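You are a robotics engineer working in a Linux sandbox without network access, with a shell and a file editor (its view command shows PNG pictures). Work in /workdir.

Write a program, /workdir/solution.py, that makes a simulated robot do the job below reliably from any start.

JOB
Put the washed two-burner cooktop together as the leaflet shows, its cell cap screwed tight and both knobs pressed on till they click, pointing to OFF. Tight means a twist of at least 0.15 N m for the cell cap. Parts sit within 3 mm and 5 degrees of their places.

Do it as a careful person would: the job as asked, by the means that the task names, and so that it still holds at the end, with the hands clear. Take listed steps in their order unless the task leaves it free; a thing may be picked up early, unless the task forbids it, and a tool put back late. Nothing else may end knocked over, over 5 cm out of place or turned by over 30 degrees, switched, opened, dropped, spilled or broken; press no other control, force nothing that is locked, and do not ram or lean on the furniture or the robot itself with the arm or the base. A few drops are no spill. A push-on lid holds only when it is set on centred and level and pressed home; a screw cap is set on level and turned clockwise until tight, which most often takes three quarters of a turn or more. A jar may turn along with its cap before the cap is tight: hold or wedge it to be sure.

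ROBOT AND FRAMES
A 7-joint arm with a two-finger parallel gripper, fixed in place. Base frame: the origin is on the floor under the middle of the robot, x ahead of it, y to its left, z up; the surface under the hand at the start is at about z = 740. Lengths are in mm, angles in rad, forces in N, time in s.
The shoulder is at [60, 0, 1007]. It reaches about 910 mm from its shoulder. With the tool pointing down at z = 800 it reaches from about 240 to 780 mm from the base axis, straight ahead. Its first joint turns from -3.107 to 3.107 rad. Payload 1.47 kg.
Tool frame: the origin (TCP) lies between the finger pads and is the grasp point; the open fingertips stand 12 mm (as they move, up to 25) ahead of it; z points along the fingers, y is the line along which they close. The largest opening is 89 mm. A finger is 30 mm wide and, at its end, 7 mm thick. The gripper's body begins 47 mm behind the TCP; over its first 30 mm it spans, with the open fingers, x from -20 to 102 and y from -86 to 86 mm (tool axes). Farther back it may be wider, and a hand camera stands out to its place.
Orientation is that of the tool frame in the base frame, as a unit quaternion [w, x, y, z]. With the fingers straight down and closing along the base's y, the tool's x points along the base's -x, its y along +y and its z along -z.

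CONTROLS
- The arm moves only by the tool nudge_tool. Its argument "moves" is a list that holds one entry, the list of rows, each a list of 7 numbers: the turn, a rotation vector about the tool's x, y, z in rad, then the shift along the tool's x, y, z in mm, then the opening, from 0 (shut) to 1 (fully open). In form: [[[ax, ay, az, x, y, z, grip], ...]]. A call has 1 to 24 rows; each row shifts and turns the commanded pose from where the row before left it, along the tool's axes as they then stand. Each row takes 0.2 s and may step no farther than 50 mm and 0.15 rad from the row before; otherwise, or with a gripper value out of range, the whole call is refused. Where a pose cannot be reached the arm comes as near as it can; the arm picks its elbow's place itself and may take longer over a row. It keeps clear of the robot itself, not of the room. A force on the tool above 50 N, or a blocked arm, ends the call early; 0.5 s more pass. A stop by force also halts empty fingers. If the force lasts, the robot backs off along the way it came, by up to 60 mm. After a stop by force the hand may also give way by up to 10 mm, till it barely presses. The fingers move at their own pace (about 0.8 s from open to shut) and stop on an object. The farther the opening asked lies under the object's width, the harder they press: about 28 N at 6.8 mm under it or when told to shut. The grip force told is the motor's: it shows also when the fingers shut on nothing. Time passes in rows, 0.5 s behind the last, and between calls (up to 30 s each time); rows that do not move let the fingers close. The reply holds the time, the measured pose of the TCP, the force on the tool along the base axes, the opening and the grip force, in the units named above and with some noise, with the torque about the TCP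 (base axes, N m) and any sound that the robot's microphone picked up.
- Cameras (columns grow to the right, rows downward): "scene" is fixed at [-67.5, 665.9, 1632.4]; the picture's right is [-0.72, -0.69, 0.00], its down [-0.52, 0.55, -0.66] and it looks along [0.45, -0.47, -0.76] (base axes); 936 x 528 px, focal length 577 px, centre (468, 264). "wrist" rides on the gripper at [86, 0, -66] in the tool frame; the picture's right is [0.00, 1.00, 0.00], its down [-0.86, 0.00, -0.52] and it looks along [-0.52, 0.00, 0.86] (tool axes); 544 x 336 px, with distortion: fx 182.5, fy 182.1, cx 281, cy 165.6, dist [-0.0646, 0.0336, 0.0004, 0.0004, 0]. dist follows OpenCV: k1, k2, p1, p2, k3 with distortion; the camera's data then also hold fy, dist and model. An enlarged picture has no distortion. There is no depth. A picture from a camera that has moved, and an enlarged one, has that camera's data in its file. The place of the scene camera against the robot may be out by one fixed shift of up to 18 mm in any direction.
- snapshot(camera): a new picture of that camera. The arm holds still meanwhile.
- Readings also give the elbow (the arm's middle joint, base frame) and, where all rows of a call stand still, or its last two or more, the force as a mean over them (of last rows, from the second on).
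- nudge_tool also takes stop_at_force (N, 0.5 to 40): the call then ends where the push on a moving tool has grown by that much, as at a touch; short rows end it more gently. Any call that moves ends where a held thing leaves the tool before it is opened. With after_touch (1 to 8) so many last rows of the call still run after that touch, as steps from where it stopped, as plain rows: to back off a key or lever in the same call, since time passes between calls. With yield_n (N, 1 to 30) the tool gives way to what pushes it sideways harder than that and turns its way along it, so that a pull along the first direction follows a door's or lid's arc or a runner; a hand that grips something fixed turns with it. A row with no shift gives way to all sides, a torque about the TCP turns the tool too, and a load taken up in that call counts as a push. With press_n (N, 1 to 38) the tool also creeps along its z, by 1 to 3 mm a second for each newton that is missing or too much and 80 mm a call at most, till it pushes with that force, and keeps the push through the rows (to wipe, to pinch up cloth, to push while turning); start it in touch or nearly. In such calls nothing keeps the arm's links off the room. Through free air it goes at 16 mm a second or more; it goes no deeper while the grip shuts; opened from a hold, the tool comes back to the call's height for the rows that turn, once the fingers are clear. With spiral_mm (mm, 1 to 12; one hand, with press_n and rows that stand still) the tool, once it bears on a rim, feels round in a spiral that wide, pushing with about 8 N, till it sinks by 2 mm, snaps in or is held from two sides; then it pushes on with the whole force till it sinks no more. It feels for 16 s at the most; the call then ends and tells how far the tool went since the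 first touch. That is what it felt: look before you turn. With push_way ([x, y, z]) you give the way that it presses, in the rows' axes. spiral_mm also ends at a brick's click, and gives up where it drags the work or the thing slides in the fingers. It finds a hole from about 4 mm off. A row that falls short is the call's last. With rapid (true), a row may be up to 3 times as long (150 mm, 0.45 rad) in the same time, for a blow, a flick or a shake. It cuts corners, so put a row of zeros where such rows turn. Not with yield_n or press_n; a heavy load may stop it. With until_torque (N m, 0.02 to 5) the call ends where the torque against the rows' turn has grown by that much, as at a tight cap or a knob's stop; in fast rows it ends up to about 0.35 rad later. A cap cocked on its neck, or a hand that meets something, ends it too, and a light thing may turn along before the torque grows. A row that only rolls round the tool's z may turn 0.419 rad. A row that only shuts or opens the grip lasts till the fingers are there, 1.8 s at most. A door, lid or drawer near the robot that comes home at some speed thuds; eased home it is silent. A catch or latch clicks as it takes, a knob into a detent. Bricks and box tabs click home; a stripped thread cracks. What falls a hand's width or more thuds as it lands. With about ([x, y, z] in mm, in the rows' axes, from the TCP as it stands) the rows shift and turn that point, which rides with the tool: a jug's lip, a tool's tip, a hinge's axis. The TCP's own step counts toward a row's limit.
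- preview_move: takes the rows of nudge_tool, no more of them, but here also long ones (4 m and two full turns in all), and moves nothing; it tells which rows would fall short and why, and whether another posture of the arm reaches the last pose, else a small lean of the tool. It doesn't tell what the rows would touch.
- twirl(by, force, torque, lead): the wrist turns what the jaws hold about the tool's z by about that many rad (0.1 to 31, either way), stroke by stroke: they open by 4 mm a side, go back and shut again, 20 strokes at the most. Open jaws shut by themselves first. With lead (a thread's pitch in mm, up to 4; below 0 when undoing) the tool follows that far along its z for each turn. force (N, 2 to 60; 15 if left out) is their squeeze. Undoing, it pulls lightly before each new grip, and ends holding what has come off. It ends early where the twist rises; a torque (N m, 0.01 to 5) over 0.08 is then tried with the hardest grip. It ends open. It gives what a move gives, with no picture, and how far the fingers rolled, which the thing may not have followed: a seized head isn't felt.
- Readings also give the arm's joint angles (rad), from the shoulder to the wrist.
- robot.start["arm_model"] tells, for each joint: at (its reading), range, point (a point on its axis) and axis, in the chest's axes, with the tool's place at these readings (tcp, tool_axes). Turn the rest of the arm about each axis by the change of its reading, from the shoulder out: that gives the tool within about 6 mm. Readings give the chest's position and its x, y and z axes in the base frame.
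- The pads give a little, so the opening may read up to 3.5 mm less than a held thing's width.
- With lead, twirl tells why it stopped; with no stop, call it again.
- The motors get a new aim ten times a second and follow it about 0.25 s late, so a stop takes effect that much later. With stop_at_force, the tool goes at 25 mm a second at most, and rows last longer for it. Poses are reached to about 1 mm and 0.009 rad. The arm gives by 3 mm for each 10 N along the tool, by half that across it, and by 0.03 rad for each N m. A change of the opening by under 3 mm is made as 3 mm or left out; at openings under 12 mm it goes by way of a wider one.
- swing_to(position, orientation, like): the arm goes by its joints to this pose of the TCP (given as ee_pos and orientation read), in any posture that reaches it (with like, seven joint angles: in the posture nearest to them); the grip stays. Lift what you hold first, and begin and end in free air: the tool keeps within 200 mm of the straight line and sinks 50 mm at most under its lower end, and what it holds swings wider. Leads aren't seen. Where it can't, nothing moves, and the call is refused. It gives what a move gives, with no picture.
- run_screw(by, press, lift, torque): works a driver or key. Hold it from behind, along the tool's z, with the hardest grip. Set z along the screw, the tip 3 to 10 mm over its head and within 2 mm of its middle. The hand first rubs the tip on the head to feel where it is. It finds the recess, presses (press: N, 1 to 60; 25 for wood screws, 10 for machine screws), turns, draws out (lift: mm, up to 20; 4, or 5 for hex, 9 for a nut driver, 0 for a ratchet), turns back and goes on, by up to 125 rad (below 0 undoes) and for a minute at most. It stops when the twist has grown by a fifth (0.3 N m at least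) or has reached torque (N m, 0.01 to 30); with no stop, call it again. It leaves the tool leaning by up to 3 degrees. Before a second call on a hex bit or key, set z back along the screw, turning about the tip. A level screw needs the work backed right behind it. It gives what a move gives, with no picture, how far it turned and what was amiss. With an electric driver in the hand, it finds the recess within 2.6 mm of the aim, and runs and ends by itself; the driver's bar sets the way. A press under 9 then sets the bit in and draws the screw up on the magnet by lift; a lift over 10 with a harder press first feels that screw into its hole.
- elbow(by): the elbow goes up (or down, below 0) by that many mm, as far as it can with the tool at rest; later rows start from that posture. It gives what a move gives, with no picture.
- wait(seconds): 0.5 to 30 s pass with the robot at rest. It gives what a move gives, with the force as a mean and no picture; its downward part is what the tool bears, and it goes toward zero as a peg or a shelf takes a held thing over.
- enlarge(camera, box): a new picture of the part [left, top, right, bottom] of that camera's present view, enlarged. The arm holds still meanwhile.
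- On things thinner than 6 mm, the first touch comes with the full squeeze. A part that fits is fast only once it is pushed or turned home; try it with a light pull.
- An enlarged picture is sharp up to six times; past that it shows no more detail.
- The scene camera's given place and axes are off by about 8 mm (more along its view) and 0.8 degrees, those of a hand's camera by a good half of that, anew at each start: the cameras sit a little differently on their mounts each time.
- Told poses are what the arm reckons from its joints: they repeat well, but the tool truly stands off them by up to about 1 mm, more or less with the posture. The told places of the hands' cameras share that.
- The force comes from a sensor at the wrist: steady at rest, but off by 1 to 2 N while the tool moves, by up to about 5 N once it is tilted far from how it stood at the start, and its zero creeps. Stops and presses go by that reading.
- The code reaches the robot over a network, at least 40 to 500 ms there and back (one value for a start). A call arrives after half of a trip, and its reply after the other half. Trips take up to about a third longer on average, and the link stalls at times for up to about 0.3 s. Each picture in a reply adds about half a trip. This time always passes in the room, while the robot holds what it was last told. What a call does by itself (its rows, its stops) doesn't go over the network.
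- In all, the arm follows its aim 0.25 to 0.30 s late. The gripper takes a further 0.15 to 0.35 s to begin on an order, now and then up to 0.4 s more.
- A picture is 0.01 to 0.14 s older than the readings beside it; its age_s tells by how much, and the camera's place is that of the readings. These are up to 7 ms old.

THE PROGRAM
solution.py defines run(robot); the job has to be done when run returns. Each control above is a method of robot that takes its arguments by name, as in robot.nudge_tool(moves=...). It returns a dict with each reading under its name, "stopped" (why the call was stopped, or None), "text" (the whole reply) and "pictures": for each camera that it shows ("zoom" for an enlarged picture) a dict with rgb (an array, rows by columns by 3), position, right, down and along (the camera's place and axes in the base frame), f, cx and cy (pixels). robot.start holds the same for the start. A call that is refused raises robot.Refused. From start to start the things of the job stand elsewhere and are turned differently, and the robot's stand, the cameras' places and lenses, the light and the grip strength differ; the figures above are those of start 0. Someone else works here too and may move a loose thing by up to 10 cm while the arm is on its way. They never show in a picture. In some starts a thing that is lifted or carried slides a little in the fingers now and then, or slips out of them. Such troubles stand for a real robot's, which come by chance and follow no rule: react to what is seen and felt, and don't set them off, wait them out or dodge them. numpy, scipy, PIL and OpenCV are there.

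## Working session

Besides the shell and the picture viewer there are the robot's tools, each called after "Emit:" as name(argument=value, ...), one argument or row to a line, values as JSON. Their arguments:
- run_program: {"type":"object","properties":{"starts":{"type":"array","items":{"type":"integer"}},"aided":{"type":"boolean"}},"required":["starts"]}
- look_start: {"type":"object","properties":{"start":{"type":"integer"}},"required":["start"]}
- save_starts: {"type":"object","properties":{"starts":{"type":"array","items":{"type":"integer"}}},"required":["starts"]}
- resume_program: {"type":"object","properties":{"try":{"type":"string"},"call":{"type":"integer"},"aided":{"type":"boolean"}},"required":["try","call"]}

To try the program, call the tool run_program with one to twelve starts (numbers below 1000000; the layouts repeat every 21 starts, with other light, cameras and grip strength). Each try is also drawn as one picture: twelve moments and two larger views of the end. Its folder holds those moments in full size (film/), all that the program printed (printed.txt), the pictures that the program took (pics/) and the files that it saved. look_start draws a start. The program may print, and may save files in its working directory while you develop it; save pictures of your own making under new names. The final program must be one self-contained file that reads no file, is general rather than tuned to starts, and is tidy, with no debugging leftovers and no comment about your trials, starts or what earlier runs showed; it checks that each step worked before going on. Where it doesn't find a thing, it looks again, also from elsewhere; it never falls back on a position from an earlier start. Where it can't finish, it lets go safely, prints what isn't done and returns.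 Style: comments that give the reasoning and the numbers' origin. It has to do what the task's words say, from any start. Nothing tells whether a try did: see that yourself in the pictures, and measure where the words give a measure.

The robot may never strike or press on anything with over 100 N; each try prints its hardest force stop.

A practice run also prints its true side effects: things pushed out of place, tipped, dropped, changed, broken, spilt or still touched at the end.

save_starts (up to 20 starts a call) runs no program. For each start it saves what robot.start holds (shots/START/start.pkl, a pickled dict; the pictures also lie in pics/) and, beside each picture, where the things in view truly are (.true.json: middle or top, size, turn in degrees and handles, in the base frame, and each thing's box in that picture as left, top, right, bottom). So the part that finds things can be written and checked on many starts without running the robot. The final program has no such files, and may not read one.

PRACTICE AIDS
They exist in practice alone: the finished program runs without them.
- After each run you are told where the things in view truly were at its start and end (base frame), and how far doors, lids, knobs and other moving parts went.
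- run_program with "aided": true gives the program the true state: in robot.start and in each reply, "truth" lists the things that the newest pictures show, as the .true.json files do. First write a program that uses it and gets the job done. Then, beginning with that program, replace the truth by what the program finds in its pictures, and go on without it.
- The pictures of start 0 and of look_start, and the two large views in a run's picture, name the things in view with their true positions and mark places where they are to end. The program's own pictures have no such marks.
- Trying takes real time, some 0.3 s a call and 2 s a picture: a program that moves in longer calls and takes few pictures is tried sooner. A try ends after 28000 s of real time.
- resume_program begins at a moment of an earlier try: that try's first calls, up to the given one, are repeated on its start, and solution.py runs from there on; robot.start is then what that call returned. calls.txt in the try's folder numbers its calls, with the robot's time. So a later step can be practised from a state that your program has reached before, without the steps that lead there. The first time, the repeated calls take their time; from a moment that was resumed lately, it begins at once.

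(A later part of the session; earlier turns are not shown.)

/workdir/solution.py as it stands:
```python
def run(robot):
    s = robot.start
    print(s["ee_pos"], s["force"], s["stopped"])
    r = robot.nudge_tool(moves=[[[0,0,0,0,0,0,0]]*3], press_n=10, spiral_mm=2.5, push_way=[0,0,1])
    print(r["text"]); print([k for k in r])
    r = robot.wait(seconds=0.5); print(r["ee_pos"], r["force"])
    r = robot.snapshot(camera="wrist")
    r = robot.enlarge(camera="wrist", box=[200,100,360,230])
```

```bash
cd /workdir && ls && wc -l src/*.py dev/* && cat dev/build.sh && cat src/a_geom.py
```

```text
dev
pics
runs
shots
solution.py
src
src_v1
start0
   257 src/a_geom.py
   337 src/b_vision.py
   223 src/c_arm.py
   151 src/d_room.py
   233 src/e_eyes.py
   114 src/f_grasp.py
   168 src/g_hand.py
   218 src/h_job.py
    66 dev/base0.py
     3 dev/build.sh
    39 dev/cal1.py
    24 dev/e1.py
    35 dev/e2.py
    23 dev/e3.py
    23 dev/e4.py
    12 dev/e5.py
    13 dev/e6.py
    58 dev/fitshape.py
    20 dev/layouts.py
    42 dev/mock.py
    15 dev/mont.py
    22 dev/o_survey.py
    14 dev/remeasure.py
    28 dev/score.py
    17 dev/sum.py
    26 dev/t_debug.py
    13 dev/t_survey.py
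    41 dev/t_under.py
    26 dev/views.py
    62 dev/vis0.py
  2323 total
#!/bin/bash
# build.sh [extra dev files appended]
cd /workdir; cat src/[a-z]_*.py "$@" > solution.py; python3 -c "import ast;ast.parse(open('/workdir/solution.py').read())"
"""Puts the two-burner cooktop together in the order of its leaflet.

Every part is found with the hand camera by laying a model of its edges over
enlarged pictures. The same fit tells how a part sits in the fingers and
whether it has ended on its seat. Lengths are in mm, angles in rad, and poses
are 4 x 4 matrices in the base frame.
"""
import functools
import itertools

import cv2
import numpy as np
from scipy.optimize import least_squares
from scipy.spatial.transform import Rotation

X, Y, Z = np.eye(3)
TABLE_Z = 740.0                           # from the robot's description
SHOULDER = np.array([60.0, 0.0, 1007.0])  # likewise
MAX_OPENING = 88.8                        # as the open gripper reads


class Trouble(Exception):
    """A step did not work; the text says what was seen or felt."""


class Missing(Trouble):
    """A search of the whole table found nothing, so a further attempt is of no use."""


# ---------------------------------------------------------------- geometry

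def turn(vector):
    return Rotation.from_rotvec(vector).as_matrix()


def turn_of(matrix):
    return Rotation.from_matrix(matrix).as_rotvec()


def frame(position=(0, 0, 0), axes=np.eye(3)):
    pose = np.eye(4)
    pose[:3, :3], pose[:3, 3] = axes, position
    return pose


def upright(position, yaw=0.0):
    return frame(position, turn(Z * yaw))


def shifted(pose, by):
    return frame(by) @ pose


def spun(pose, vector, about):
    axes = turn(vector)
    return frame(about - axes @ about, axes) @ pose


def carry(pose, points):
    return points @ pose[:3, :3].T + pose[:3, 3]


def at(pose):
    return pose[:3, 3]


def yaw_of(pose):
    return np.arctan2(pose[1, 0] - pose[0, 1], pose[0, 0] + pose[1, 1])


def tilt_of(pose):
    return np.arccos(np.clip(pose[2, 2], -1, 1))


def apart(a, b):
    """Level distance between two poses."""
    return np.linalg.norm(at(a)[:2] - at(b)[:2])


def heading(angle):
    return np.array([np.cos(angle), np.sin(angle), 0.0])


def bearing(point):
    """The direction of a point from the arm's first axis."""
    return np.arctan2(point[1] - SHOULDER[1], point[0] - SHOULDER[0])


def wrap(angle, period=2 * np.pi):
    return (angle + period / 2) % period - period / 2


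def pointing_down(yaw, lean=0.0):
    """Tool axes: x (the camera's side) along yaw, and the fingers leaning
    toward that side about the closing line, which so stays level."""
    return turn(Z * yaw) @ np.diag([1.0, -1.0, -1.0]) @ turn(Y * lean)


def grid(reach, step, axes=(X, Y)):
    """Shifts of up to reach along each of the axes."""
    line = np.arange(-int(reach / step), int(reach / step) + 1) * step
    return np.array(list(itertools.product(line, repeat=len(axes)))) @ np.array(axes)


def crosses_box(points, eye, low, high):
    """Which of the sight lines from the points to the eye pass through a box."""
    way = eye - points
    way[np.abs(way) < 1e-9] = 1e-9
    a, b = (low - points) / way, (high - points) / way
    enter, leave = np.minimum(a, b).max(1), np.maximum(a, b).min(1)
    return (enter < leave) & (leave > 0) & (enter < 1)


# ------------------------------------------------------------------ shapes

BLACK, STEEL, YELLOW, BLUE = range(4)


class Shape:
    """A turned body, given by its (radius, height) outline, with upright plates on it.

    The origin is the middle of its foot. `rims` are the outline's corners that
    show as edges from above, `under` those that show only from the side or
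    from below. A plate is (direction, half thickness, outline); `marks` are
    printed lines. `paint` gives its colours, each from a height upward.
    """
    CELL = 0.25  # mm; raster for the test of what the body hides

    def __init__(self, outline, paint, rims, under=(), plates=(), marks=(), period=None):
        self.outline = np.array(outline, float)
        self.plates = [(heading(a), half, np.array(o, float)) for a, half, o in plates]
        self.period = period  # the turn after which it looks the same; None if round
        corners = np.vstack([self.outline] + [o for _, _, o in self.plates])
        self.radius, self.height = corners.max(0)
        self.middle = Z * self.height / 2
        self.spacing = self.radius / 16 + 0.3
        self.masks = [self._raster(o) for o in [self.outline] + [o for _, _, o in self.plates]]
        pieces = [self._circle(*self.outline[i]) for i in rims]
        pieces += [self._line(a, b) for a, b in marks]
        for way, half, o in self.plates:
            for side in (-half, half):
                face = o[:, :1] * way + o[:, 1:] * Z + side * np.cross(Z, way)
                pieces += [self._line(a, b) for a, b in zip(face, np.roll(face, -1, 0))]
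            top = o[o[:, 1] == o[:, 1].max()]
            for middle in top[:, :1] * way + top[:, 1:] * Z:
                across = half * np.cross(Z, way)
                pieces.append(self._line(middle - across, middle + across))
        self.upper = np.vstack(pieces)
        self.all_round = np.vstack(pieces + [self._circle(*self.outline[i]) for i in under])
        sides = list(zip(self.outline, np.roll(self.outline, -1, 0)))
        self.walls = [(a, b) for a, b in sides if a[0] > 0 and b[1] > a[1] + 3]
        self.faces = np.vstack([self._circle(*(a + b) / 2)[::4, :3] for a, b in sides if np.linalg.norm(b - a) > 4])
        self.paint = np.array([paint[max(z for z in paint if z <= point[2])] for point in self.faces])
        # Points on its outside, one for each cube of a quarter of its radius.
        points = np.vstack([self.all_round] + [self._circle(r, z) for r, z in self.outline])[:, :3]
        cubes = np.round(points / [self.radius / 4, self.radius / 4, 1])
        self.skin = points[np.unique(cubes, axis=0, return_index=True)[1]]

    def _raster(self, outline):
        size = np.array([self.height + 2, 2 * self.radius + 2]) / self.CELL
        mask = np.zeros(size.astype(int), np.uint8)
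        cv2.fillPoly(mask, [np.round((outline + [self.radius + 1, 1]) / self.CELL).astype(np.int32)], 1)
        return cv2.erode(mask, np.ones((3, 3), np.uint8)) > 0

    def _circle(self, radius, height):
        angle = np.linspace(0, 2 * np.pi, max(16, int(2 * np.pi * radius / self.spacing)), endpoint=False)
        c, s, zero = np.cos(angle), np.sin(angle), 0 * angle
        return np.c_[radius * c, radius * s, zero + height, -s, c, zero]

    def _line(self, a, b):
        a, b = np.array(a, float), np.array(b, float)
        length = np.linalg.norm(b - a)
        n = max(1, int(length / self.spacing))
        share = (np.arange(n)[:, None] + 0.5) / n
        return np.c_[a + share * (b - a), np.tile((b - a) / length, (n, 1))]

    def _filled(self, mask, u, z):
        rows = np.clip(np.round((z + 1) / self.CELL).astype(int), 0, mask.shape[0] - 1)
        cols = np.clip(np.round((u + self.radius + 1) / self.CELL).astype(int), 0, mask.shape[1] - 1)
        return mask[rows, cols]

    def hides(self, points, eye):
        """Which points (own axes) the body hides from the eye."""
        way = eye - points
        way /= np.linalg.norm(way, axis=1, keepdims=True)
        steps = np.geomspace(8.5, 2.2 * self.radius + self.height, 36) - 8  # closest near the point
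        q = points[:, None] + way[:, None] * steps[:, None]
        solid = self._filled(self.masks[0], np.hypot(q[..., 0], q[..., 1]), q[..., 2])
        for (along, half, _), mask in zip(self.plates, self.masks[1:]):
            within = np.abs(q @ np.cross(Z, along)) < half - 0.2
            solid |= within & self._filled(mask, q @ along, q[..., 2])
        return solid.any(1)

    def edges(self, eye, every=1):
        """Points and tangents of the edges that an eye (own axes) sees, its walls' outlines included."""
        distance, side = np.hypot(eye[0], eye[1]), np.arctan2(eye[1], eye[0])
        pieces = [self.upper if eye[2] > 0.6 * distance else self.all_round]
        for a, b in self.walls:
            level_radius = a[0] + (b[0] - a[0]) / (b[1] - a[1]) * (eye[2] - a[1])  # of its cone, at the eye
            if distance > 1.2 * abs(level_radius):
                for sign in (-1, 1):
                    way = heading(side + sign * np.arccos(level_radius / distance))
                    pieces.append(self._line(a[0] * way + a[1] * Z, b[0] * way + b[1] * Z))
        edges = np.vstack(pieces)[::every]
        edges = edges[~self.hides(edges[:, :3], eye)]
        return edges[:, :3], edges[:, 3:]


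# All outlines were measured on enlarged pictures, to about 0.2 mm.

def cup_shape(r, stem):
    return Shape([(0, 0), (stem, 0), (stem, 16), (stem + 4, 16), (r, 20), (r, 32), (r - 3, 32),
                  (r - 4, 31), (r - 4, 25), (stem - 4.3, 25), (0, 25)],
                 {0: STEEL}, rims=[4, 5, 6, 7, 9], under=[1, 2])


def ring_shape(r, bore):
    return Shape([(bore, 0), (r - 7.6, 0), (r - 6.4, 1.2), (r - 6.4, 6), (r, 6), (r, 16), (r - 1, 17),
                  (bore + 1, 17), (bore, 16)], {0: YELLOW}, rims=[4, 5, 6, 7, 8], under=[0, 1, 2, 3])


def cover_shape(r, spigot):
    return Shape([(0, 0), (spigot - 1.2, 0), (spigot, 1.2), (spigot, 6), (r, 6), (r, 13), (r / 2, 14.5), (0, 15)],
                 {0: BLACK}, rims=[4, 5], under=[1, 2, 3])


def socket_shape(bore):
    return Shape([(bore, 0), (21, 0), (21, 16), (19, 18), (bore + 1.6, 18), (bore, 16.4)],
                 {0: STEEL}, rims=[1, 2, 3, 4, 5])


PRONG = [(43, 66), (44, 60), (86, 53), (84, 14), (95.5, 10), (98, 52), (97, 66)]
POINTER = [(3, -1.7, 25.6), (16.1, -1.7, 25.6), (16.1, 1.7, 25.6), (3, 1.7, 25.6)]
SHAPES = {
    "cell": Shape([(0, 0), (13, 0), (13, 37), (13, 47), (12, 48), (3.5, 48), (3.5, 50), (0, 50)],
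                  {0: BLUE, 37: YELLOW}, rims=[1, 2, 3, 4, 6]),
    "cap": Shape([(19, 0), (21, 0), (21, 20), (19, 22), (0, 22), (0, 19), (17.5, 19), (17.5, 1.5)],
                 {0: BLACK}, rims=[1, 2, 3], under=[0, 6, 7]),
    "drip ring": Shape([(21.8, 0), (72, 0), (80, 16), (77, 16.3), (69.6, 2), (25, 2), (24.3, 7.5), (21.8, 7.5)],
                       {0: STEEL}, rims=[2, 3, 4, 6, 7], under=[0, 1]),
    "large cup": cup_shape(28, 15),
    "small cup": cup_shape(22, 11),
    "large ring": ring_shape(30, 16),
    "small ring": ring_shape(24, 10),
    "large cover": cover_shape(29, 15.6),
    "small cover": cover_shape(23, 9.6),
    "pot stand": Shape([(82, 0), (87, 0), (87, 14), (82, 14)], {0: BLACK}, rims=[0, 1, 2, 3],
                       plates=[(k * np.pi / 2, 2.5, PRONG) for k in range(4)], period=np.pi / 2),
    "knob": Shape([(0, 0), (19, 0.5), (19, 6.3), (17, 8.4), (0, 8.4)], {0: BLACK}, rims=[1, 2, 3],
                  plates=[(0, 7, [(-17, 8.4), (17, 8.4), (17, 24.3), (-17, 24.3)])], period=2 * np.pi,
                  marks=list(zip(POINTER, POINTER[1:] + POINTER[:1]))),
    "large socket": socket_shape(15.4),
    "small socket": socket_shape(11.4),
    "holder": Shape([(13.6, 0), (17.2, 0), (17.2, 8), (16.2, 9), (14.6, 9), (13.6, 8)],
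                    {0: BLACK}, rims=[1, 2, 3, 4, 5]),
    "spindle": Shape([(0, 0), (3, 0), (3, 11.8), (2, 14), (0, 14)], {0: YELLOW}, rims=[1, 2, 3]),
}
```

```bash
cd /workdir && cat src/b_vision.py
```

```text
# ------------------------------------------------------------------ vision

def edge_field(log_image):
    """Edge direction per pixel, as (cos, sin) of its double angle, of length 0 to 1.

    Anything well over the picture's grain counts alike, so that neither the
    light nor a glare spot outweighs the faint edges of a black part.
    """
    gx = cv2.Sobel(log_image, cv2.CV_32F, 1, 0, scale=1 / 8)
    gy = cv2.Sobel(log_image, cv2.CV_32F, 0, 1, scale=1 / 8)
    xx, xy, yy = (gx * gx).sum(2), (gx * gy).sum(2), (gy * gy).sum(2)
    power = xx + yy
    grain = max(np.sqrt(np.median(power[power > 0])), 0.003)
    return np.dstack([xx - yy, 2 * xy]) / (power + (2 * grain) ** 2)[..., None], grain


def sample(image, uv):
    flat = uv.reshape(len(uv), -1, 2).astype(np.float32)
    values = cv2.remap(image, flat[..., 0], flat[..., 1], cv2.INTER_LINEAR, borderMode=cv2.BORDER_REPLICATE)
    return values.reshape(uv.shape[:-1] + image.shape[2:])


def agreement(field, uv, normals):
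    """Per pixel, -1 to 1: is there an edge in the picture that has this normal?"""
    double = np.c_[normals[:, 0] ** 2 - normals[:, 1] ** 2, 2 * normals[:, 0] * normals[:, 1]]
    return (sample(field, uv) * double).sum(-1)


def excess(colour, a, b):
    """By what share one channel outweighs another; such ratios hold in any light."""
    colour = np.asarray(colour, np.float32)
    return (colour[..., a] - colour[..., b]) / (colour[..., a] + colour[..., b] + 20)


def told_pose(picture):
    u, _, vt = np.linalg.svd(np.c_[picture["right"], picture["down"], picture["along"]])
    return frame(picture["position"], u @ vt)


class View:
    """An enlarged (so undistorted) picture, and the boxes that stand in its way."""

    def __init__(self, picture, blinds=()):
        self.rgb = picture["rgb"]
        self.size = np.array(self.rgb.shape[1::-1])
        self.focal = picture["f"]
        self.centre = np.array([picture["cx"], picture["cy"]]) - 0.5
        self.told = self.camera = told_pose(picture)
        self.blinds = list(blinds)
        self.log = cv2.GaussianBlur(np.log(self.rgb.astype(np.float32) + 60), (0, 0), 0.9)
        self.field, self.grain = edge_field(self.log)

    def project(self, points):
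        local = (points - at(self.camera)) @ self.camera[:3, :3]
        return self.centre + self.focal * local[..., :2] / np.maximum(local[..., 2:], 1.0)

    def on_level(self, uv, level):
        """Where the sight lines through pixels meet a level plane."""
        rays = np.concatenate([(uv - self.centre) / self.focal, 0 * uv[..., :1] + 1], -1) @ self.camera[:3, :3].T
        return at(self.camera) + rays * (level - self.camera[2, 3]) / np.minimum(rays[..., 2:], -0.2)

    def scale(self, point):
        """Pixels per mm at a point."""
        return self.focal / max((point - at(self.camera)) @ self.camera[:3, 2], 1.0)

    def sees(self, points):
        uv = self.project(points)
        free = ((uv > 2) & (uv < self.size - 3)).all(1)
        for pose, low, high in self.blinds:
            back = np.linalg.inv(pose)
            free &= ~crosses_box(carry(back, points), carry(back, at(self.camera)), low, high)
        return free

    def edges(self, shape, pose, above=-1.0, every=1):
        """The shape's edge points in view, their normals in the picture, and their share of all."""
        points, tangents = shape.edges(carry(np.linalg.inv(pose), at(self.camera)), every)
        high = points[:, 2] > above
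        points, tangents = carry(pose, points[high]), tangents[high] @ pose[:3, :3].T
        free = self.sees(points)
        points, tangents = points[free], tangents[free]
        along = self.project(points + 0.1 * tangents) - self.project(points)
        along /= np.linalg.norm(along, axis=1, keepdims=True) + 1e-9
        return points, along[:, ::-1] * [1, -1], free.sum() / max(len(free), 1)

    def nearest_edges(self, points, normals, reach):
        """Pixels from each point to the picture's edge along its normal, and a weight for each."""
        steps = np.arange(-np.ceil(reach) - 1, np.ceil(reach) + 1.1, 0.5)
        line = self.project(points)[:, None] + normals[:, None] * steps[:, None]
        along = normals[:, None, ::-1] * [1, -1]
        values = sum(sample(self.log, line + k * along) for k in (-1.5, 0, 1.5)) / 3
        slope = np.linalg.norm(values[:, 2:] - values[:, :-2], axis=2)
        before, middle, after = slope[:, :-2], slope[:, 1:-1], slope[:, 2:]
        steps = steps[2:-2]
        merit = (middle >= before) * (middle > after) * middle / (middle + 8 * self.grain)
        merit *= np.exp(-0.5 * (steps / reach) ** 2)
        i, k = np.arange(len(points)), merit.argmax(1)
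        a, b, c = before[i, k], middle[i, k], after[i, k]
        offset = steps[k] + np.clip(0.25 * (a - c) / np.minimum(a - 2 * b + c, -1e-9), -0.5, 0.5)
        return offset, (merit.max(1) > 0) * b ** 2 / (b ** 2 + (5 * self.grain) ** 2)

    def colour(self, points):
        free = self.sees(points)
        return np.median(sample(self.rgb, self.project(points[free])), 0) if free.any() else None

    def paints(self):
        """Per pixel: could it be BLACK, STEEL, YELLOW, BLUE? The green top is none of them."""
        rgb = cv2.GaussianBlur(self.rgb.astype(np.float32), (0, 0), 1.0)
        blue = excess(rgb, 2, 1) > 0.06
        yellow = (excess(rgb, 0, 2) > 0.25) & (excess(rgb, 0, 1) < 0.25)
        plain = ~blue & ~yellow & (np.abs(excess(rgb, 1, 0) + 0.05) < 0.09)
        brightness = rgb.sum(2) / np.percentile(rgb.sum(2), 70)
        return np.dstack([plain & (brightness < 0.7), plain & (brightness > 0.35), yellow, blue]).astype(np.float32)

    def painted(self, shape, pose, shifts=np.zeros((1, 3))):
        """For each shift, the share of a shape's faces in view that show its colours."""
        shown = ~shape.hides(shape.faces, carry(np.linalg.inv(pose), at(self.camera)))
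        shown &= self.sees(carry(pose, shape.faces))
        if not shown.any():
            return np.zeros(len(shifts))
        paints = sample(self.paints, self.project(carry(pose, shape.faces[shown]) + shifts[:, None]))
        return paints[:, np.arange(shown.sum()), shape.paint[shown]].mean(1)


class Fit:
    """A shape laid over views: how well its edges agree (0 to 1), and over how many mm."""

    def __init__(self, views, shape, pose, above=-1.0):
        self.pose = pose
        self.match, self.evidence, self.seen = np.mean([self.judge(view, shape, above) for view in views], 0)

    def judge(self, view, shape, above):
        points, normals, seen = view.edges(shape, self.pose, above)
        if len(points) < 12:
            return 0.0, 0.0, seen
        slack = np.hypot(0.6, 0.25 * view.scale(at(self.pose)))  # pixels: blur, and the model's error
        offset, weight = view.nearest_edges(points, normals, 1.5 * slack)
        found = agreement(view.field, view.project(points) + normals * offset[:, None], normals)
        match = (np.maximum(found, 0) * (weight > 0) * np.exp(-0.5 * (offset / slack) ** 2)).mean()
        # A wrong shape of a like size still gets about a third of its outline to agree.
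        return match, (match - 0.35) * len(points) * shape.spacing, seen


def search(view, shape, poses, shifts, blur, above=-1.0, most=1, by_paint=False):
    """The best few of the poses under the best of the shifts; edges may be off by blur mm."""
    field = cv2.GaussianBlur(view.field, (0, 0), max(0.5, blur * view.scale(at(poses[0]))))
    peaks = []
    for pose in poses:
        points, normals, _ = view.edges(shape, pose, above, every=1 + len(shape.upper) // 250)
        if len(points) >= 12:
            scores = agreement(field, view.project(points + shifts[:, None]), normals).mean(1)
            if by_paint:
                scores *= view.painted(shape, pose, shifts) ** 2
            for _ in range(1 + most // len(poses)):
                best = scores.argmax()
                peaks.append((scores[best], shifted(pose, shifts[best])))
                scores[np.linalg.norm(shifts - shifts[best], axis=1) < 3 * blur] = -1
    return [pose for _, pose in sorted(peaks, key=lambda peak: -peak[0])[:most]] or poses[:1]


def refine(views, shape, pose, slides, spins=(), above=-1.0, reach=1.5):
    """Gauss-Newton fit of the shape's edges, which are at first sought within reach mm.
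    It is free to slide along and spin about the given axes."""
    slides, spins = np.reshape(slides, (-1, 3)), np.reshape(spins, (-1, 3)) / shape.radius
    for near in [reach, 0.7 * reach, 1.0, 0.6, 0.35, 0.25, 0.25]:
        middle, terms = carry(pose, shape.middle), []
        for view in views:
            points, normals, _ = view.edges(shape, pose, above)
            if len(points) >= 12:
                pixels = max(near * view.scale(middle), 1.5)
                offset, weight = view.nearest_edges(points, normals, pixels)
                ways, uv = [*slides, *(np.cross(axis, points - middle) for axis in spins)], view.project(points)
                slopes = [((view.project(points + 0.1 * way) - uv) * normals).sum(1) * 10 for way in ways]
                terms.append(np.column_stack([offset, weight, 0 * offset + 0.4 * pixels, *slopes]))
        if not terms:
            break
        terms = np.vstack(terms)
        (offset, weight, spread), slopes = terms[:, :3].T, terms[:, 3:]
        step = np.zeros(slopes.shape[1])
        for _ in range(4):
            weighted = slopes.T * weight / (1 + ((offset - slopes @ step) / spread) ** 2)
            step = np.linalg.solve(weighted @ slopes + 0.3 * np.eye(len(step)), weighted @ offset)
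        pose = shifted(spun(pose, step[len(slides):] @ spins, middle), step[:len(slides)] @ slides)
    return Fit(views, shape, pose, above)


def best_of(fits):
    return max(fits, key=lambda fit: fit.match)


def pointer_contrast(view, pose):
    """How many times brighter a knob's fin is where the white pointer should be than at its other end."""
    stripe = np.array([(x, 0, 25.5) for x in range(4, 15, 2)])
    ahead, behind = (view.colour(carry(pose, stripe * [sign, 1, 1])) for sign in (1, -1))
    return 1.0 if ahead is None or behind is None else (ahead.sum() + 30) / (behind.sum() + 30)


def fit_resting(view, kind, pose, reach, any_yaw=False, give=1.5, above=-1.0):
    """Fits a thing that rests within reach mm of a pose, tilted just so, within give mm of its height."""
    shape = SHAPES[kind]
    step = max(0.7, reach / 12, 0.8 / view.scale(at(pose)))
    spins = [Z] if shape.period or tilt_of(pose) > 0.1 else []

    def turned(span, count):
        yaws = np.linspace(-span, span, count) if spins else [0]
        return [spun(pose, Z * yaw, carry(pose, shape.middle)) for yaw in yaws]

    if spins and any_yaw:
        span = min(shape.period, np.pi) / 2
        blur = max(step, shape.radius * span / 24)
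        pose = search(view, shape, turned(span, 25), grid(reach, blur), 0.7 * blur, above)[0]
        reach = 2 * blur
    # Circles within circles agree in part at several places, so a few of those are followed up.
    starts = search(view, shape, turned(3 * step / shape.radius, 5), grid(reach, step), 0.7 * step, above,
                    most=4 if give else 1)
    fits = []
    for start in starts + [pose] * bool(give):
        if kind == "knob" and tilt_of(pose) < 0.5 and pointer_contrast(view, start) < 1:
            start = start @ upright((0, 0, 0), np.pi)  # its outline is the same both ways round
        fits.append(refine([view], shape, start, (X, Y), spins, above, 2 * step))
        if give:
            fits.append(refine([view], shape, fits[-1].pose, (X, Y, Z), spins, above, 2 * step))
    return best_of(fit for fit in fits if abs(fit.pose[2, 3] - pose[2, 3]) <= give + 0.01)


def attitudes(kind):
    """Orientations that cover every way up, about 0.25 rad apart; the large rings cannot stand on edge."""
    shape = SHAPES[kind]
    large = shape.radius > 50
    step = 0.17 if large else 0.25
    rolls = np.arange(0, min(shape.period, np.pi) - 0.01, np.pi / (16 if large else 6)) if shape.period else [0]
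    return [turn(heading(side) * tilt) @ turn(Z * roll)
            for tilt in (np.arange(0, 1.3, step) if large else np.linspace(0, np.pi, 13))
            for side in np.linspace(0, 2 * np.pi, 1 + int(2 * np.pi * np.sin(tilt) / step), endpoint=False)
            for roll in rolls]


def fit_tumbled(views, kind, point, reach):
    """Fits a thing that lies any way up, its middle within reach mm of the first view's sight
    line through a point. A second view tells how far along that line, and tilts from their mirror images."""
    shape, first = SHAPES[kind], views[0]
    step = shape.radius / 20 + 1.5

    def free_fit(seen_in, start):
        fit = refine(seen_in, shape, start, (X, Y, Z), (X, Y, Z), reach=1.3 * step)
        # Seen edge-on, a disc agrees with any straight line; its colour does not.
        paint = np.mean([view.painted(shape, fit.pose) for view in seen_in])
        fit.evidence *= paint ** 2 if fit.evidence > 0 else 1
        fit.match *= min(1.0, paint / 0.6)
        return fit

    poses = [frame(point - axes @ shape.middle, axes) for axes in attitudes(kind)]
    starts = search(first, shape, poses, grid(reach, step, first.camera[:3, :2].T), 0.7 * step, most=30, by_paint=True)
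    fits = [free_fit([first], start) for start in starts]
    if len(views) > 1:
        starts, fits = [fit.pose for fit in sorted(fits, key=lambda fit: -fit.evidence)[:12]], []
        for start in starts:
            ray = carry(start, shape.middle) - at(first.camera)
            shifts = grid(60, 1.5, [ray / np.linalg.norm(ray)])
            fits.append(free_fit(views, search(views[1], shape, [start], shifts, 1.5, by_paint=True)[0]))
    return max(fits, key=lambda fit: fit.evidence)


# The circles (radius, height) by which each thing is first picked out from above.
CIRCLES = {
    "cell": [(13, 47)], "cap": [(21, 20)], "knob": [(19, 6)],
    "drip ring": [(80, 16)], "pot stand": [(87, 14), (82, 14)],
    "large cup": [(28, 32)], "small cup": [(22, 32)],
    "large ring": [(29.5, 16.5), (16.5, 16.5)], "small ring": [(23.5, 16.5), (10.5, 16.5)],
    "large cover": [(29, 13)], "small cover": [(23, 13)],
    "large socket": [(15.4, 16.4)], "small socket": [(11.4, 16.4)], "holder": [(17.2, 8)],
}


def right_colours(view, kind, pose):
    """Tells like outlines apart by the colour of their tops."""
    def on_circle(radius, height):
        return view.colour(carry(pose, np.array([radius * heading(a) + height * Z for a in np.arange(24) * np.pi / 12])))

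    shape = SHAPES[kind]
    family = kind if kind in ("drip ring", "pot stand") else kind.split()[-1]
    radius, height = {"cell": (8, 48), "ring": (shape.radius - 7, 17), "cup": (shape.radius - 1.5, 32),
                      "drip ring": (45, 2), "pot stand": (84.5, 14)}.get(family, (shape.radius / 2, shape.height))
    top = on_circle(radius, height)
    if top is None:
        return False
    if family in ("cell", "ring"):
        return excess(top, 0, 2) > 0.2
    if excess(top, 0, 2) > 0.3 or excess(top, 1, 0) > 0.06:
        return False
    if family == "cup":  # a dark jet in the middle of a bright bowl
        jet = on_circle(3, 25)
        return jet is None or top.sum() > 1.3 * jet.sum()
    return True


def on_table(view, kind, pose):
    """The green top shows round the thing; so it doesn't round what is printed on the leaflet."""
    around = carry(pose, np.array([(SHAPES[kind].radius + 9) * heading(a) for a in np.arange(24) * np.pi / 12]))
    around = around[view.sees(around)]
    return len(around) > 0 and (excess(sample(view.rgb, view.project(around)), 1, 0) > 0.03).mean() > 0.3


def spot(view, kinds, level, most=3, least=0.4):
    """Things of these kinds that stand on a level surface anywhere in a view, as (kind, Fit)."""
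    eye = at(view.camera)
    ground = view.on_level(np.array([[0.0, 0], [1, 0], [0, 1], [1, 1]]) * view.size, level)[:, :2]
    low, high = np.maximum(ground.min(0), eye[:2] - 600), np.minimum(ground.max(0), eye[:2] + 600)
    pitch = max(0.7, (high - low).max() / 700)
    xs, ys = np.meshgrid(np.arange(low[0], high[0], pitch), np.arange(low[1], high[1], pitch))
    uv = view.project(np.dstack([xs, ys, 0 * xs + level]))
    field = edge_field(sample(view.log, uv))[0] * ((uv > 2) & (uv < view.size - 3)).all(2)[..., None]
    found = []
    for kind in kinds:
        # Drawn on the surface, a raised circle is still one, scaled about the point under the camera.
        grow = (eye[2] - level) / (eye[2] - level - CIRCLES[kind][0][1])
        radii = [radius * grow / pitch for radius, _ in CIRCLES[kind]]
        half = int(max(radii)) + 4
        u, v = np.meshgrid(np.arange(-half, half + 1.0), np.arange(-half, half + 1.0))
        ring = sum(np.exp(-0.5 * (np.hypot(u, v) - radius) ** 2) for radius in radii)
        ring /= ring.sum() * (u * u + v * v + 1e-9)
        score = cv2.filter2D(field[..., 0], -1, ring * (u * u - v * v), borderType=cv2.BORDER_CONSTANT)
        score += cv2.filter2D(field[..., 1], -1, ring * 2 * u * v, borderType=cv2.BORDER_CONSTANT)
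        for _ in range(most):
            row, col = np.unravel_index(score.argmax(), score.shape)
            if score[row, col] < 0.25:
                break
            cv2.circle(score, (int(col), int(row)), int(15 / pitch), 0, -1)
            middle = eye[:2] + (np.array([xs[row, col], ys[row, col]]) - eye[:2]) / grow
            pose = frame([*middle, level])
            if right_colours(view, kind, pose) and (kind in FIXTURES or on_table(view, kind, pose)):
                fit = fit_resting(view, kind, pose, 3.0, any_yaw=True, give=0)
                if fit.match > least and fit.seen > 0.5 and (kind != "knob" or pointer_contrast(view, fit.pose) > 1.3):
                    found.append((kind, fit))
    return found
```

```bash
cd /workdir && cat src/c_arm.py src/d_room.py
```

```text
# --------------------------------------------------------------------- arm

def fingertip(width):
    """How far the tips stand ahead of the TCP: 12 mm when open, up to 25 on their 55 mm links."""
    return np.sqrt(55.0 ** 2 - (35.5 - (MAX_OPENING - width) / 2) ** 2) - 30.0


def finger_boxes(width):
    """Pads and their links in the tool frame, as (low, high) corners."""
    boxes = []
    for low, high in (((-15, 0, -25), (15, 13, fingertip(width))), ((-19, -2, -75), (19, 42, -20))):
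        for side in (1, -1):
            corners = (np.array([low, high]) + Y * width / 2) * [1, side, 1]
            boxes.append((corners.min(0), corners.max(0)))
    return boxes


@functools.lru_cache
def hand_points(width):
    """Points on the outside of the fingers, the body, the camera and the flange (tool frame)."""
    fingers = [(x, side * (width / 2 + y), z) for side in (1, -1) for x in np.linspace(-15, 15, 5)
               for y, z in ((0, fingertip(width)), (7, fingertip(width)), (13, -5), (28, -25), (42, -45))]
    body = [(x, y, -45) for x in (-22, 0, 22) for y in np.linspace(-86, 86, 11)]
    camera = [(x, y, z) for x, z in ((42, -45), (62, -45), (82, -45), (102, -45), (115, -75)) for y in (-25, -8, 8, 25)]
    flange = [55 * heading(a) - z * Z for a in np.arange(8) * np.pi / 4 for z in (110, 160, 210)]
    return np.array(fingers + body + camera + flange, float)


def wrist_centre(pose):
    """By the arm model, the wrist lies 247 mm behind the TCP and 76 mm off the tool's axis."""
    z = pose[:3, 2]
    flange = at(pose) - 247 * z
    outward = heading(bearing(flange))
    offset = outward - (outward @ z) * z
    return flange - 76 * offset / np.linalg.norm(offset)


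def swept(poses, points):
    """The points (tool frame) and the underside of the wrist at each of the poses."""
    underside = 55 * np.array([-Z] + [0.8 * heading(a) - 0.6 * Z for a in np.arange(6) * np.pi / 3])
    return np.array([np.vstack([carry(pose, points), wrist_centre(pose) + underside]) for pose in poses])


def lean_of(tool):
    return np.pi - tilt_of(tool)


def backed(tool, by=70.0):
    return tool @ frame(-by * Z)


def polar(pose):
    """A tool pose as the arm sees it: bearing, radius, height, lean (2) and the last joint's roll."""
    side = bearing(at(pose))
    axes = turn(-Z * side) @ pose[:3, :3]
    hinge = np.cross(-Z, axes[:, 2])
    lean = hinge * np.arccos(np.clip(-axes[2, 2], -1, 1)) / max(np.linalg.norm(hinge), 1e-9)
    x = turn(-lean) @ axes[:, 0]
    radius = np.linalg.norm((at(pose) - SHOULDER)[:2])
    return np.array([side, radius, pose[2, 3], lean[0], lean[1], np.arctan2(x[1], x[0])])


def from_polar(side, radius, height, lean_x, lean_y, roll):
    position = SHOULDER * [1, 1, 0] + radius * heading(side) + height * Z
    return frame(position, turn(Z * side) @ turn([lean_x, lean_y, 0]) @ pointing_down(roll))


def within_reach(pose):
    """The wrist gets at most 649 mm from the shoulder; the last joint turns by 3.05 rad either way."""
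    return 125 < np.linalg.norm(wrist_centre(pose) - SHOULDER) < 641 and abs(polar(pose)[5]) < 2.9


def pulled_in(pose):
    """The pose, brought toward the middle of the arm's reach as far as it has to be."""
    side, radius = polar(pose)[:2]
    for step in range(0, 200, 5):
        nearer = shifted(pose, heading(side) * step * np.sign(450 - radius))
        if within_reach(nearer):
            return nearer
    return pose


class Arm:
    """Moves the tool to poses of the base frame and takes calibrated pictures."""

    def __init__(self, robot):
        self.robot = robot
        self.opening = 1.0
        self.lens = robot.start["pictures"]["wrist"]
        self.aim = None
        self.clicks = 0
        self.note(robot.start)
        self.mount = np.linalg.inv(self.pose) @ told_pose(self.lens)
        self.camera_shift = np.zeros(3)  # of the told camera places against the told tool places
        self.camera_error = np.eye(4)    # of the camera on its mount

    def note(self, reply, aim=None):
        """Takes in a reply. Rows go on from the last aim, unless the arm was kept from it."""
        w, x, y, z = reply["orientation"]
        self.pose = frame(reply["ee_pos"], Rotation.from_quat([x, y, z, w]).as_matrix())
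        self.width = reply["gripper_width"]
        self.force = np.array(reply["force"])
        self.reply = reply
        self.clicks += any(line.startswith("heard") and ("snap" in line or "click" in line)
                           for line in reply["text"].splitlines())
        reached = aim is not None and not reply["stopped"] and np.linalg.norm(at(aim) - at(self.pose)) < 3.5
        self.aim = aim if reached else self.pose
        return reply

    def rows(self, poses):
        steps = [np.linalg.inv(a) @ b for a, b in zip([self.aim] + poses, poses)]
        return [[*map(float, turn_of(s[:3, :3])), *map(float, at(s)), self.opening] for s in steps]

    def follow(self, poses, **options):
        """Runs through the poses; False if the arm was stopped or left behind on the way."""
        while poses:
            part, poses = poses[:24], poses[24:]
            if self.note(self.robot.nudge_tool(moves=[self.rows(part)], **options), part[-1])["stopped"]:
                return False
            if np.linalg.norm(at(part[-1]) - at(self.pose)) > 25:
                return False
            if poses and self.aim is not part[-1]:
                poses = self.path(self.aim, poses[0], 25) + poses[1:]
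        return True

    @staticmethod
    def path(start, goal, pace, swing=0.14):
        """Poses on an arc round the arm's axis, which keeps clear of its column and
        never winds the last joint through its gap. It starts and ends gently."""
        a, b = polar(start), polar(goal)
        change = np.abs(b - a)
        length = np.linalg.norm([change[0] * max(a[1], b[1]), change[1], change[2]])
        poses = [from_polar(*(a + share * (b - a))) for share in np.linspace(0, 1, 9)]
        angle = 8 * max(np.linalg.norm(turn_of(p[:3, :3].T @ q[:3, :3])) for p, q in zip(poses, poses[1:]))
        n = int(np.ceil(max(length / pace, angle / swing, 1)))
        speeds = np.r_[0.3, 0.7, np.ones(n - 2), 0.7, 0.3] if n > 2 else np.ones(n)
        poses = []
        for share in np.cumsum(speeds) / speeds.sum():
            pose = from_polar(*(a + share * (b - a)))
            if length < 100:
                pose[:3, 3] = at(start) + share * (at(goal) - at(start))
            poses.append(pose)
        return poses

    def move(self, goal, pace=40.0, **options):
        return self.follow(self.path(self.aim, goal, pace), **options)

    def settle(self, goal, within):
        """The joints stop up to 1.5 mm off their aim; this takes out what the readings show of it."""
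        for _ in range(3):
            miss = at(goal) - at(self.pose)
            if np.linalg.norm(miss * [1, 1, 0.5]) < within:
                break
            self.follow([frame(at(self.aim) + 0.8 * miss, goal[:3, :3])] * 2)

    def route(self, goal, height):
        """Three legs: up to a height, across, and down to the goal."""
        first, last = (pulled_in(shifted(pose, Z * (height - pose[2, 3]))) if pose[2, 3] < height - 1 else pose
                       for pose in (self.aim, goal))
        stops = [self.aim, first, last, goal]
        return [pose for a, b in zip(stops, stops[1:]) if a is not b for pose in self.path(a, b, 40)]

    def can_follow(self, way, ends):
        keep = np.unique(np.linspace(0, len(way) - 1, 20).round().astype(int))
        try:
            reply = self.robot.preview_move(moves=[self.rows([way[i] for i in keep] + ends)])
        except self.robot.Refused:
            return False
        return "would fall short" not in reply["text"]

    def grip(self, width):
        self.opening = float(np.clip(width / MAX_OPENING, 0, 1))
        self.follow([self.aim])

    def rest(self, seconds=0.5):
        return self.note(self.robot.wait(seconds=seconds), self.aim)

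    def unwind(self, pose):
        """Swings to a pose in free air with the elbow straight up, the posture that reaches most."""
        x, y, z, w = Rotation.from_matrix(pose[:3, :3]).as_quat()
        like = [float(bearing(at(pose))), -0.2, 0.0, 2.1, 0.0, 1.3, float(-polar(pose)[5])]
        try:
            self.note(self.robot.swing_to(position=at(pose).tolist(), orientation=[w, x, y, z], like=like), pose)
        except self.robot.Refused:
            self.move(pose)

    def set_mount(self, views):
        """Splits the told camera places into a mount on the tool and a fixed shift."""
        system = np.vstack([np.c_[view.reading[:3, :3], np.eye(3)] for view in views])
        places = np.concatenate([at(view.told) - at(view.reading) for view in views])
        place, self.camera_shift = np.split(np.linalg.lstsq(system, places, rcond=None)[0], 2)
        axes = Rotation.from_matrix([view.reading[:3, :3].T @ view.told[:3, :3] for view in views]).mean()
        self.mount = frame(place, axes.as_matrix())

    def calibrated(self, told):
        return shifted(told, -self.camera_shift) @ self.camera_error

    def look(self, points):
        """An enlarged picture that takes in the points, or None if they are out of view."""
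        local = carry(np.linalg.inv(self.pose @ self.mount @ self.camera_error), np.array(points))
        flat = local[:, :2] / np.maximum(local[:, 2:], 0.3 * np.linalg.norm(local, axis=1, keepdims=True))
        square = np.minimum((flat ** 2).sum(1, keepdims=True), 2.5)
        k1, k2 = self.lens["dist"][:2]
        uv = flat * (1 + k1 * square + k2 * square ** 2) * self.lens["f"] + [self.lens["cx"], self.lens["cy"]]
        size = np.array(self.lens["rgb"].shape[1::-1])
        low, high = np.clip(uv.min(0), 0, size), np.clip(uv.max(0), 0, size)
        if (high - low).min() < 4:
            return None
        half = size / 2 * max(((high - low) / size).max(), 1 / 6)  # no more detail past six times
        middle = np.clip((low + high) / 2, half, size - half)
        box = [int(round(v)) for v in (*(middle - half), *(middle + half))]
        picture = self.robot.enlarge(camera="wrist", box=box)["pictures"]["zoom"]
        view = View(picture, [(self.pose, low, high) for low, high in finger_boxes(self.width)])
        view.camera = self.calibrated(view.told)
        view.reading = self.pose
        view.tool = shifted(view.told, -self.camera_shift) @ np.linalg.inv(self.mount)
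        return view

    def look_at(self, pose, radius, height):
        rim = [radius * heading(a) + z * Z for a in np.arange(8) * np.pi / 4 for z in (0, height)]
        return self.look(carry(pose, np.array(rim)))


# ------------------------------------------------------- what stands where

DECK_Z = TABLE_Z + 75.0
# Fixtures in the cooktop's own axes (x to the back, where OFF is), as measured in pictures.
FIXTURES = {"large socket": (15, 150, 0), "small socket": (15, -150, 0), "holder": (95, 0, 0),
            "left spindle": (-108, 40, 0), "right spindle": (-108, -40, 0)}
BODY = (np.array([-145.0, -275, -75]), np.array([145.0, 275, 0]))
# Its gas inlet, and the leaflet that leans back behind it, in two steps.
SURROUNDINGS = [(np.array([40.0, -305, -60]), np.array([130.0, -275, -15])),
                (np.array([205.0, -250, -75]), np.array([450.0, 250, 40])),
                (np.array([260.0, -250, -75]), np.array([450.0, 250, 195]))]
PART_COUNTS = {"cell": 1, "cap": 1, "drip ring": 2, "large cup": 1, "small cup": 1, "large ring": 1,
               "small ring": 1, "large cover": 1, "small cover": 1, "pot stand": 2, "knob": 2}


class Thing:
    """A part or fixture and where it was last seen."""

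    def __init__(self, kind, pose, fitted=False):
        self.kind, self.shape, self.pose, self.fitted = kind, SHAPES[kind], pose, fitted
        self.large = self.shape.radius > 50  # an open ring, within which other things can stand

    def middle(self):
        return carry(self.pose, self.shape.middle)

    def overlaps(self, other):
        small, large = sorted((self.shape.radius, other.shape.radius))
        distance = apart(self.pose, other.pose)
        within = (self.large or other.large) and distance + small < 80
        return distance < small + large - 6 and not within

    def patches(self):
        """Clusters of points whose outlines, seen from above, cover it."""
        if self.large:
            return carry(self.pose, self.shape.upper[:, :3])[:, None] + 2.5 * np.array([X, Y, -X, -Y])
        return [carry(self.pose, self.shape.skin)]


class Room:
    """The cooktop, its fixtures and the parts: all that the hand has to keep clear of."""

    def __init__(self):
        self.cooktop = None
        self.fixtures = {}
        self.parts = []
        self.first_places = []  # where the parts stood at first; all between them is table

    def set_cooktop(self, places):
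        """Lays the cooktop's axes through the seen places of its sockets and holder."""
        own = np.array([FIXTURES[name] for name in places], float)
        seen = np.array(list(places.values()))
        a, b = ((p - p.mean(0))[:, :2] @ [1, 1j] for p in (own, seen))
        axes = turn(Z * np.angle((b * a.conj()).sum()))
        self.cooktop = frame(seen.mean(0) - axes @ own.mean(0), axes)
        self.fixtures = {name: Thing(name if name in SHAPES else "spindle", self.cooktop @ frame(place), True)
                         for name, place in FIXTURES.items()}
        return np.abs(carry(self.cooktop, own) - seen)[:, :2].max()

    def things(self):
        return [*self.fixtures.values(), *self.parts]

    def of_kind(self, kind):
        return [part for part in self.parts if part.kind == kind]

    def take_in(self, hits):
        """Takes in what the first look round showed; where readings of a place differ, the best-backed wins."""
        readings = []
        for kind, fit in sorted(hits, key=lambda hit: -hit[1].evidence):
            thing = Thing(kind, fit.pose)
            if not any(thing.overlaps(other) for other in readings):
                readings.append(thing)
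                if len(self.of_kind(kind)) < PART_COUNTS[kind]:
                    self.parts.append(thing)
        self.first_places = [at(part.pose).copy() for part in self.parts]

    def table(self):
        return self.cooktop[2, 3] + BODY[0][2]

    def over_deck(self, points):
        return (np.abs(carry(np.linalg.inv(self.cooktop), points)[..., :2]) < BODY[1][:2]).all(-1)

    def over_table(self, point):
        outline = cv2.convexHull(np.float32([*self.first_places, at(self.cooktop)])[:, :2].copy())
        return cv2.pointPolygonTest(outline, (float(point[0]), float(point[1])), True) > -20

    def blinds(self):
        return [(self.cooktop, BODY[0] + 1, BODY[1] - 1)] if self.cooktop is not None else []

    def strays(self, view, kind):
        """The places in a view where a part of this kind may lie, likeliest first: there its
        colour has edges that run all ways and belong to no known thing."""
        shape, step = SHAPES[kind], 4
        uv = np.dstack(np.meshgrid(*(np.arange(0.0, n, step) + 1.5 for n in view.size)))
        deck = view.on_level(uv, self.cooktop[2, 3] + 5)
        ground = np.where(self.over_deck(deck)[..., None], deck, view.on_level(uv, self.table() + 5))
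        points = ground.reshape(-1, 3)
        back = np.linalg.inv(self.cooktop)
        in_view = view.sees(points) & ~crosses_box(carry(back, points), carry(back, at(view.camera)), *SURROUNDINGS[2])
        free = cv2.erode(in_view.reshape(uv.shape[:2]).astype(np.float32), np.ones((3, 3)))
        free = cv2.resize(free, tuple(map(int, view.size)), interpolation=cv2.INTER_NEAREST)
        for thing in self.things():
            for pixel in view.project(view.edges(thing.shape, thing.pose)[0]):
                cv2.circle(free, tuple(map(int, pixel)), int(4 * view.scale(at(thing.pose))) + 1, 0, -1)
        free *= cv2.dilate(view.paints[..., np.unique(shape.paint)].max(2), np.ones((5, 5)))
        field = view.field * (free * (np.linalg.norm(view.field, axis=2) > 0.6))[..., None]
        size = max(shape.radius, shape.height / 2) * view.scale(np.median(points, 0))
        disc = cv2.getStructuringElement(cv2.MORPH_ELLIPSE, (2 * int(1.1 * size) + 1,) * 2).astype(np.float32)
        total, one_way = (cv2.filter2D(image, -1, disc, borderType=cv2.BORDER_CONSTANT)
                          for image in (np.linalg.norm(field, axis=2), field))
        score = cv2.GaussianBlur(total - np.linalg.norm(one_way, axis=2), (0, 0), size / 3) / size
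        places = []
        while len(places) < 4 and score.max() > 1.5:
            row, col = np.unravel_index(score.argmax(), score.shape)
            cv2.circle(score, (int(col), int(row)), int(1.5 * size), 0, -1)
            level = ground[row // step, col // step, 2] + shape.height / 2
            places.append(view.on_level(np.array([col, row], float), level))
        return places


class Relief:
    """A height map of the room, and copies of it in which everything is grown sideways by a margin."""
    CELL, CORNER, SIZE = 2.0, np.array([-200, -1000]), np.array([650, 1000])

    def __init__(self, room, but=None):
        patches = [patch for thing in room.things() if thing is not but for patch in thing.patches()]
        patches += [carry(room.cooktop, np.array(list(itertools.product(*zip(*box))))) for box in [BODY, *SURROUNDINGS]]
        self.maps = {0: np.full(self.SIZE[::-1], room.table(), np.float32)}
        for patch in sorted(patches, key=lambda patch: patch[:, 2].max()):
            cv2.fillConvexPoly(self.maps[0], cv2.convexHull(self.cells(patch)), float(patch[:, 2].max()))

    def cells(self, points):
        return np.clip(np.round((points[..., :2] - self.CORNER) / self.CELL), 0, self.SIZE - 1).astype(np.int32)

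    def under(self, points, margin=0):
        """The height of the tallest thing within a margin round each point."""
        if margin not in self.maps:
            disc = cv2.getStructuringElement(cv2.MORPH_ELLIPSE, (2 * round(margin / self.CELL) + 1,) * 2)
            self.maps[margin] = cv2.dilate(self.maps[0], disc)
        cells = self.cells(points)
        return self.maps[margin][cells[..., 1], cells[..., 0]]

    def lifts(self, points, gap):
        """How far each set of points has to rise to pass everything by a gap above and 14 mm aside."""
        return (self.under(points, 14) + gap - points[..., 2]).max(-1)

    def crowding(self, points):
        """A cost that is 0 with 12 mm of room on all sides, and high where a point meets something."""
        struck = {margin: (points[..., 2] < self.under(points, margin) + 0.5).sum() for margin in (0, 2, 6, 8, 12)}
        return 0.3 * struck[0] + np.dot([30, 12, 2, 1.5, 1.5], [count > 0 for count in struck.values()])
```

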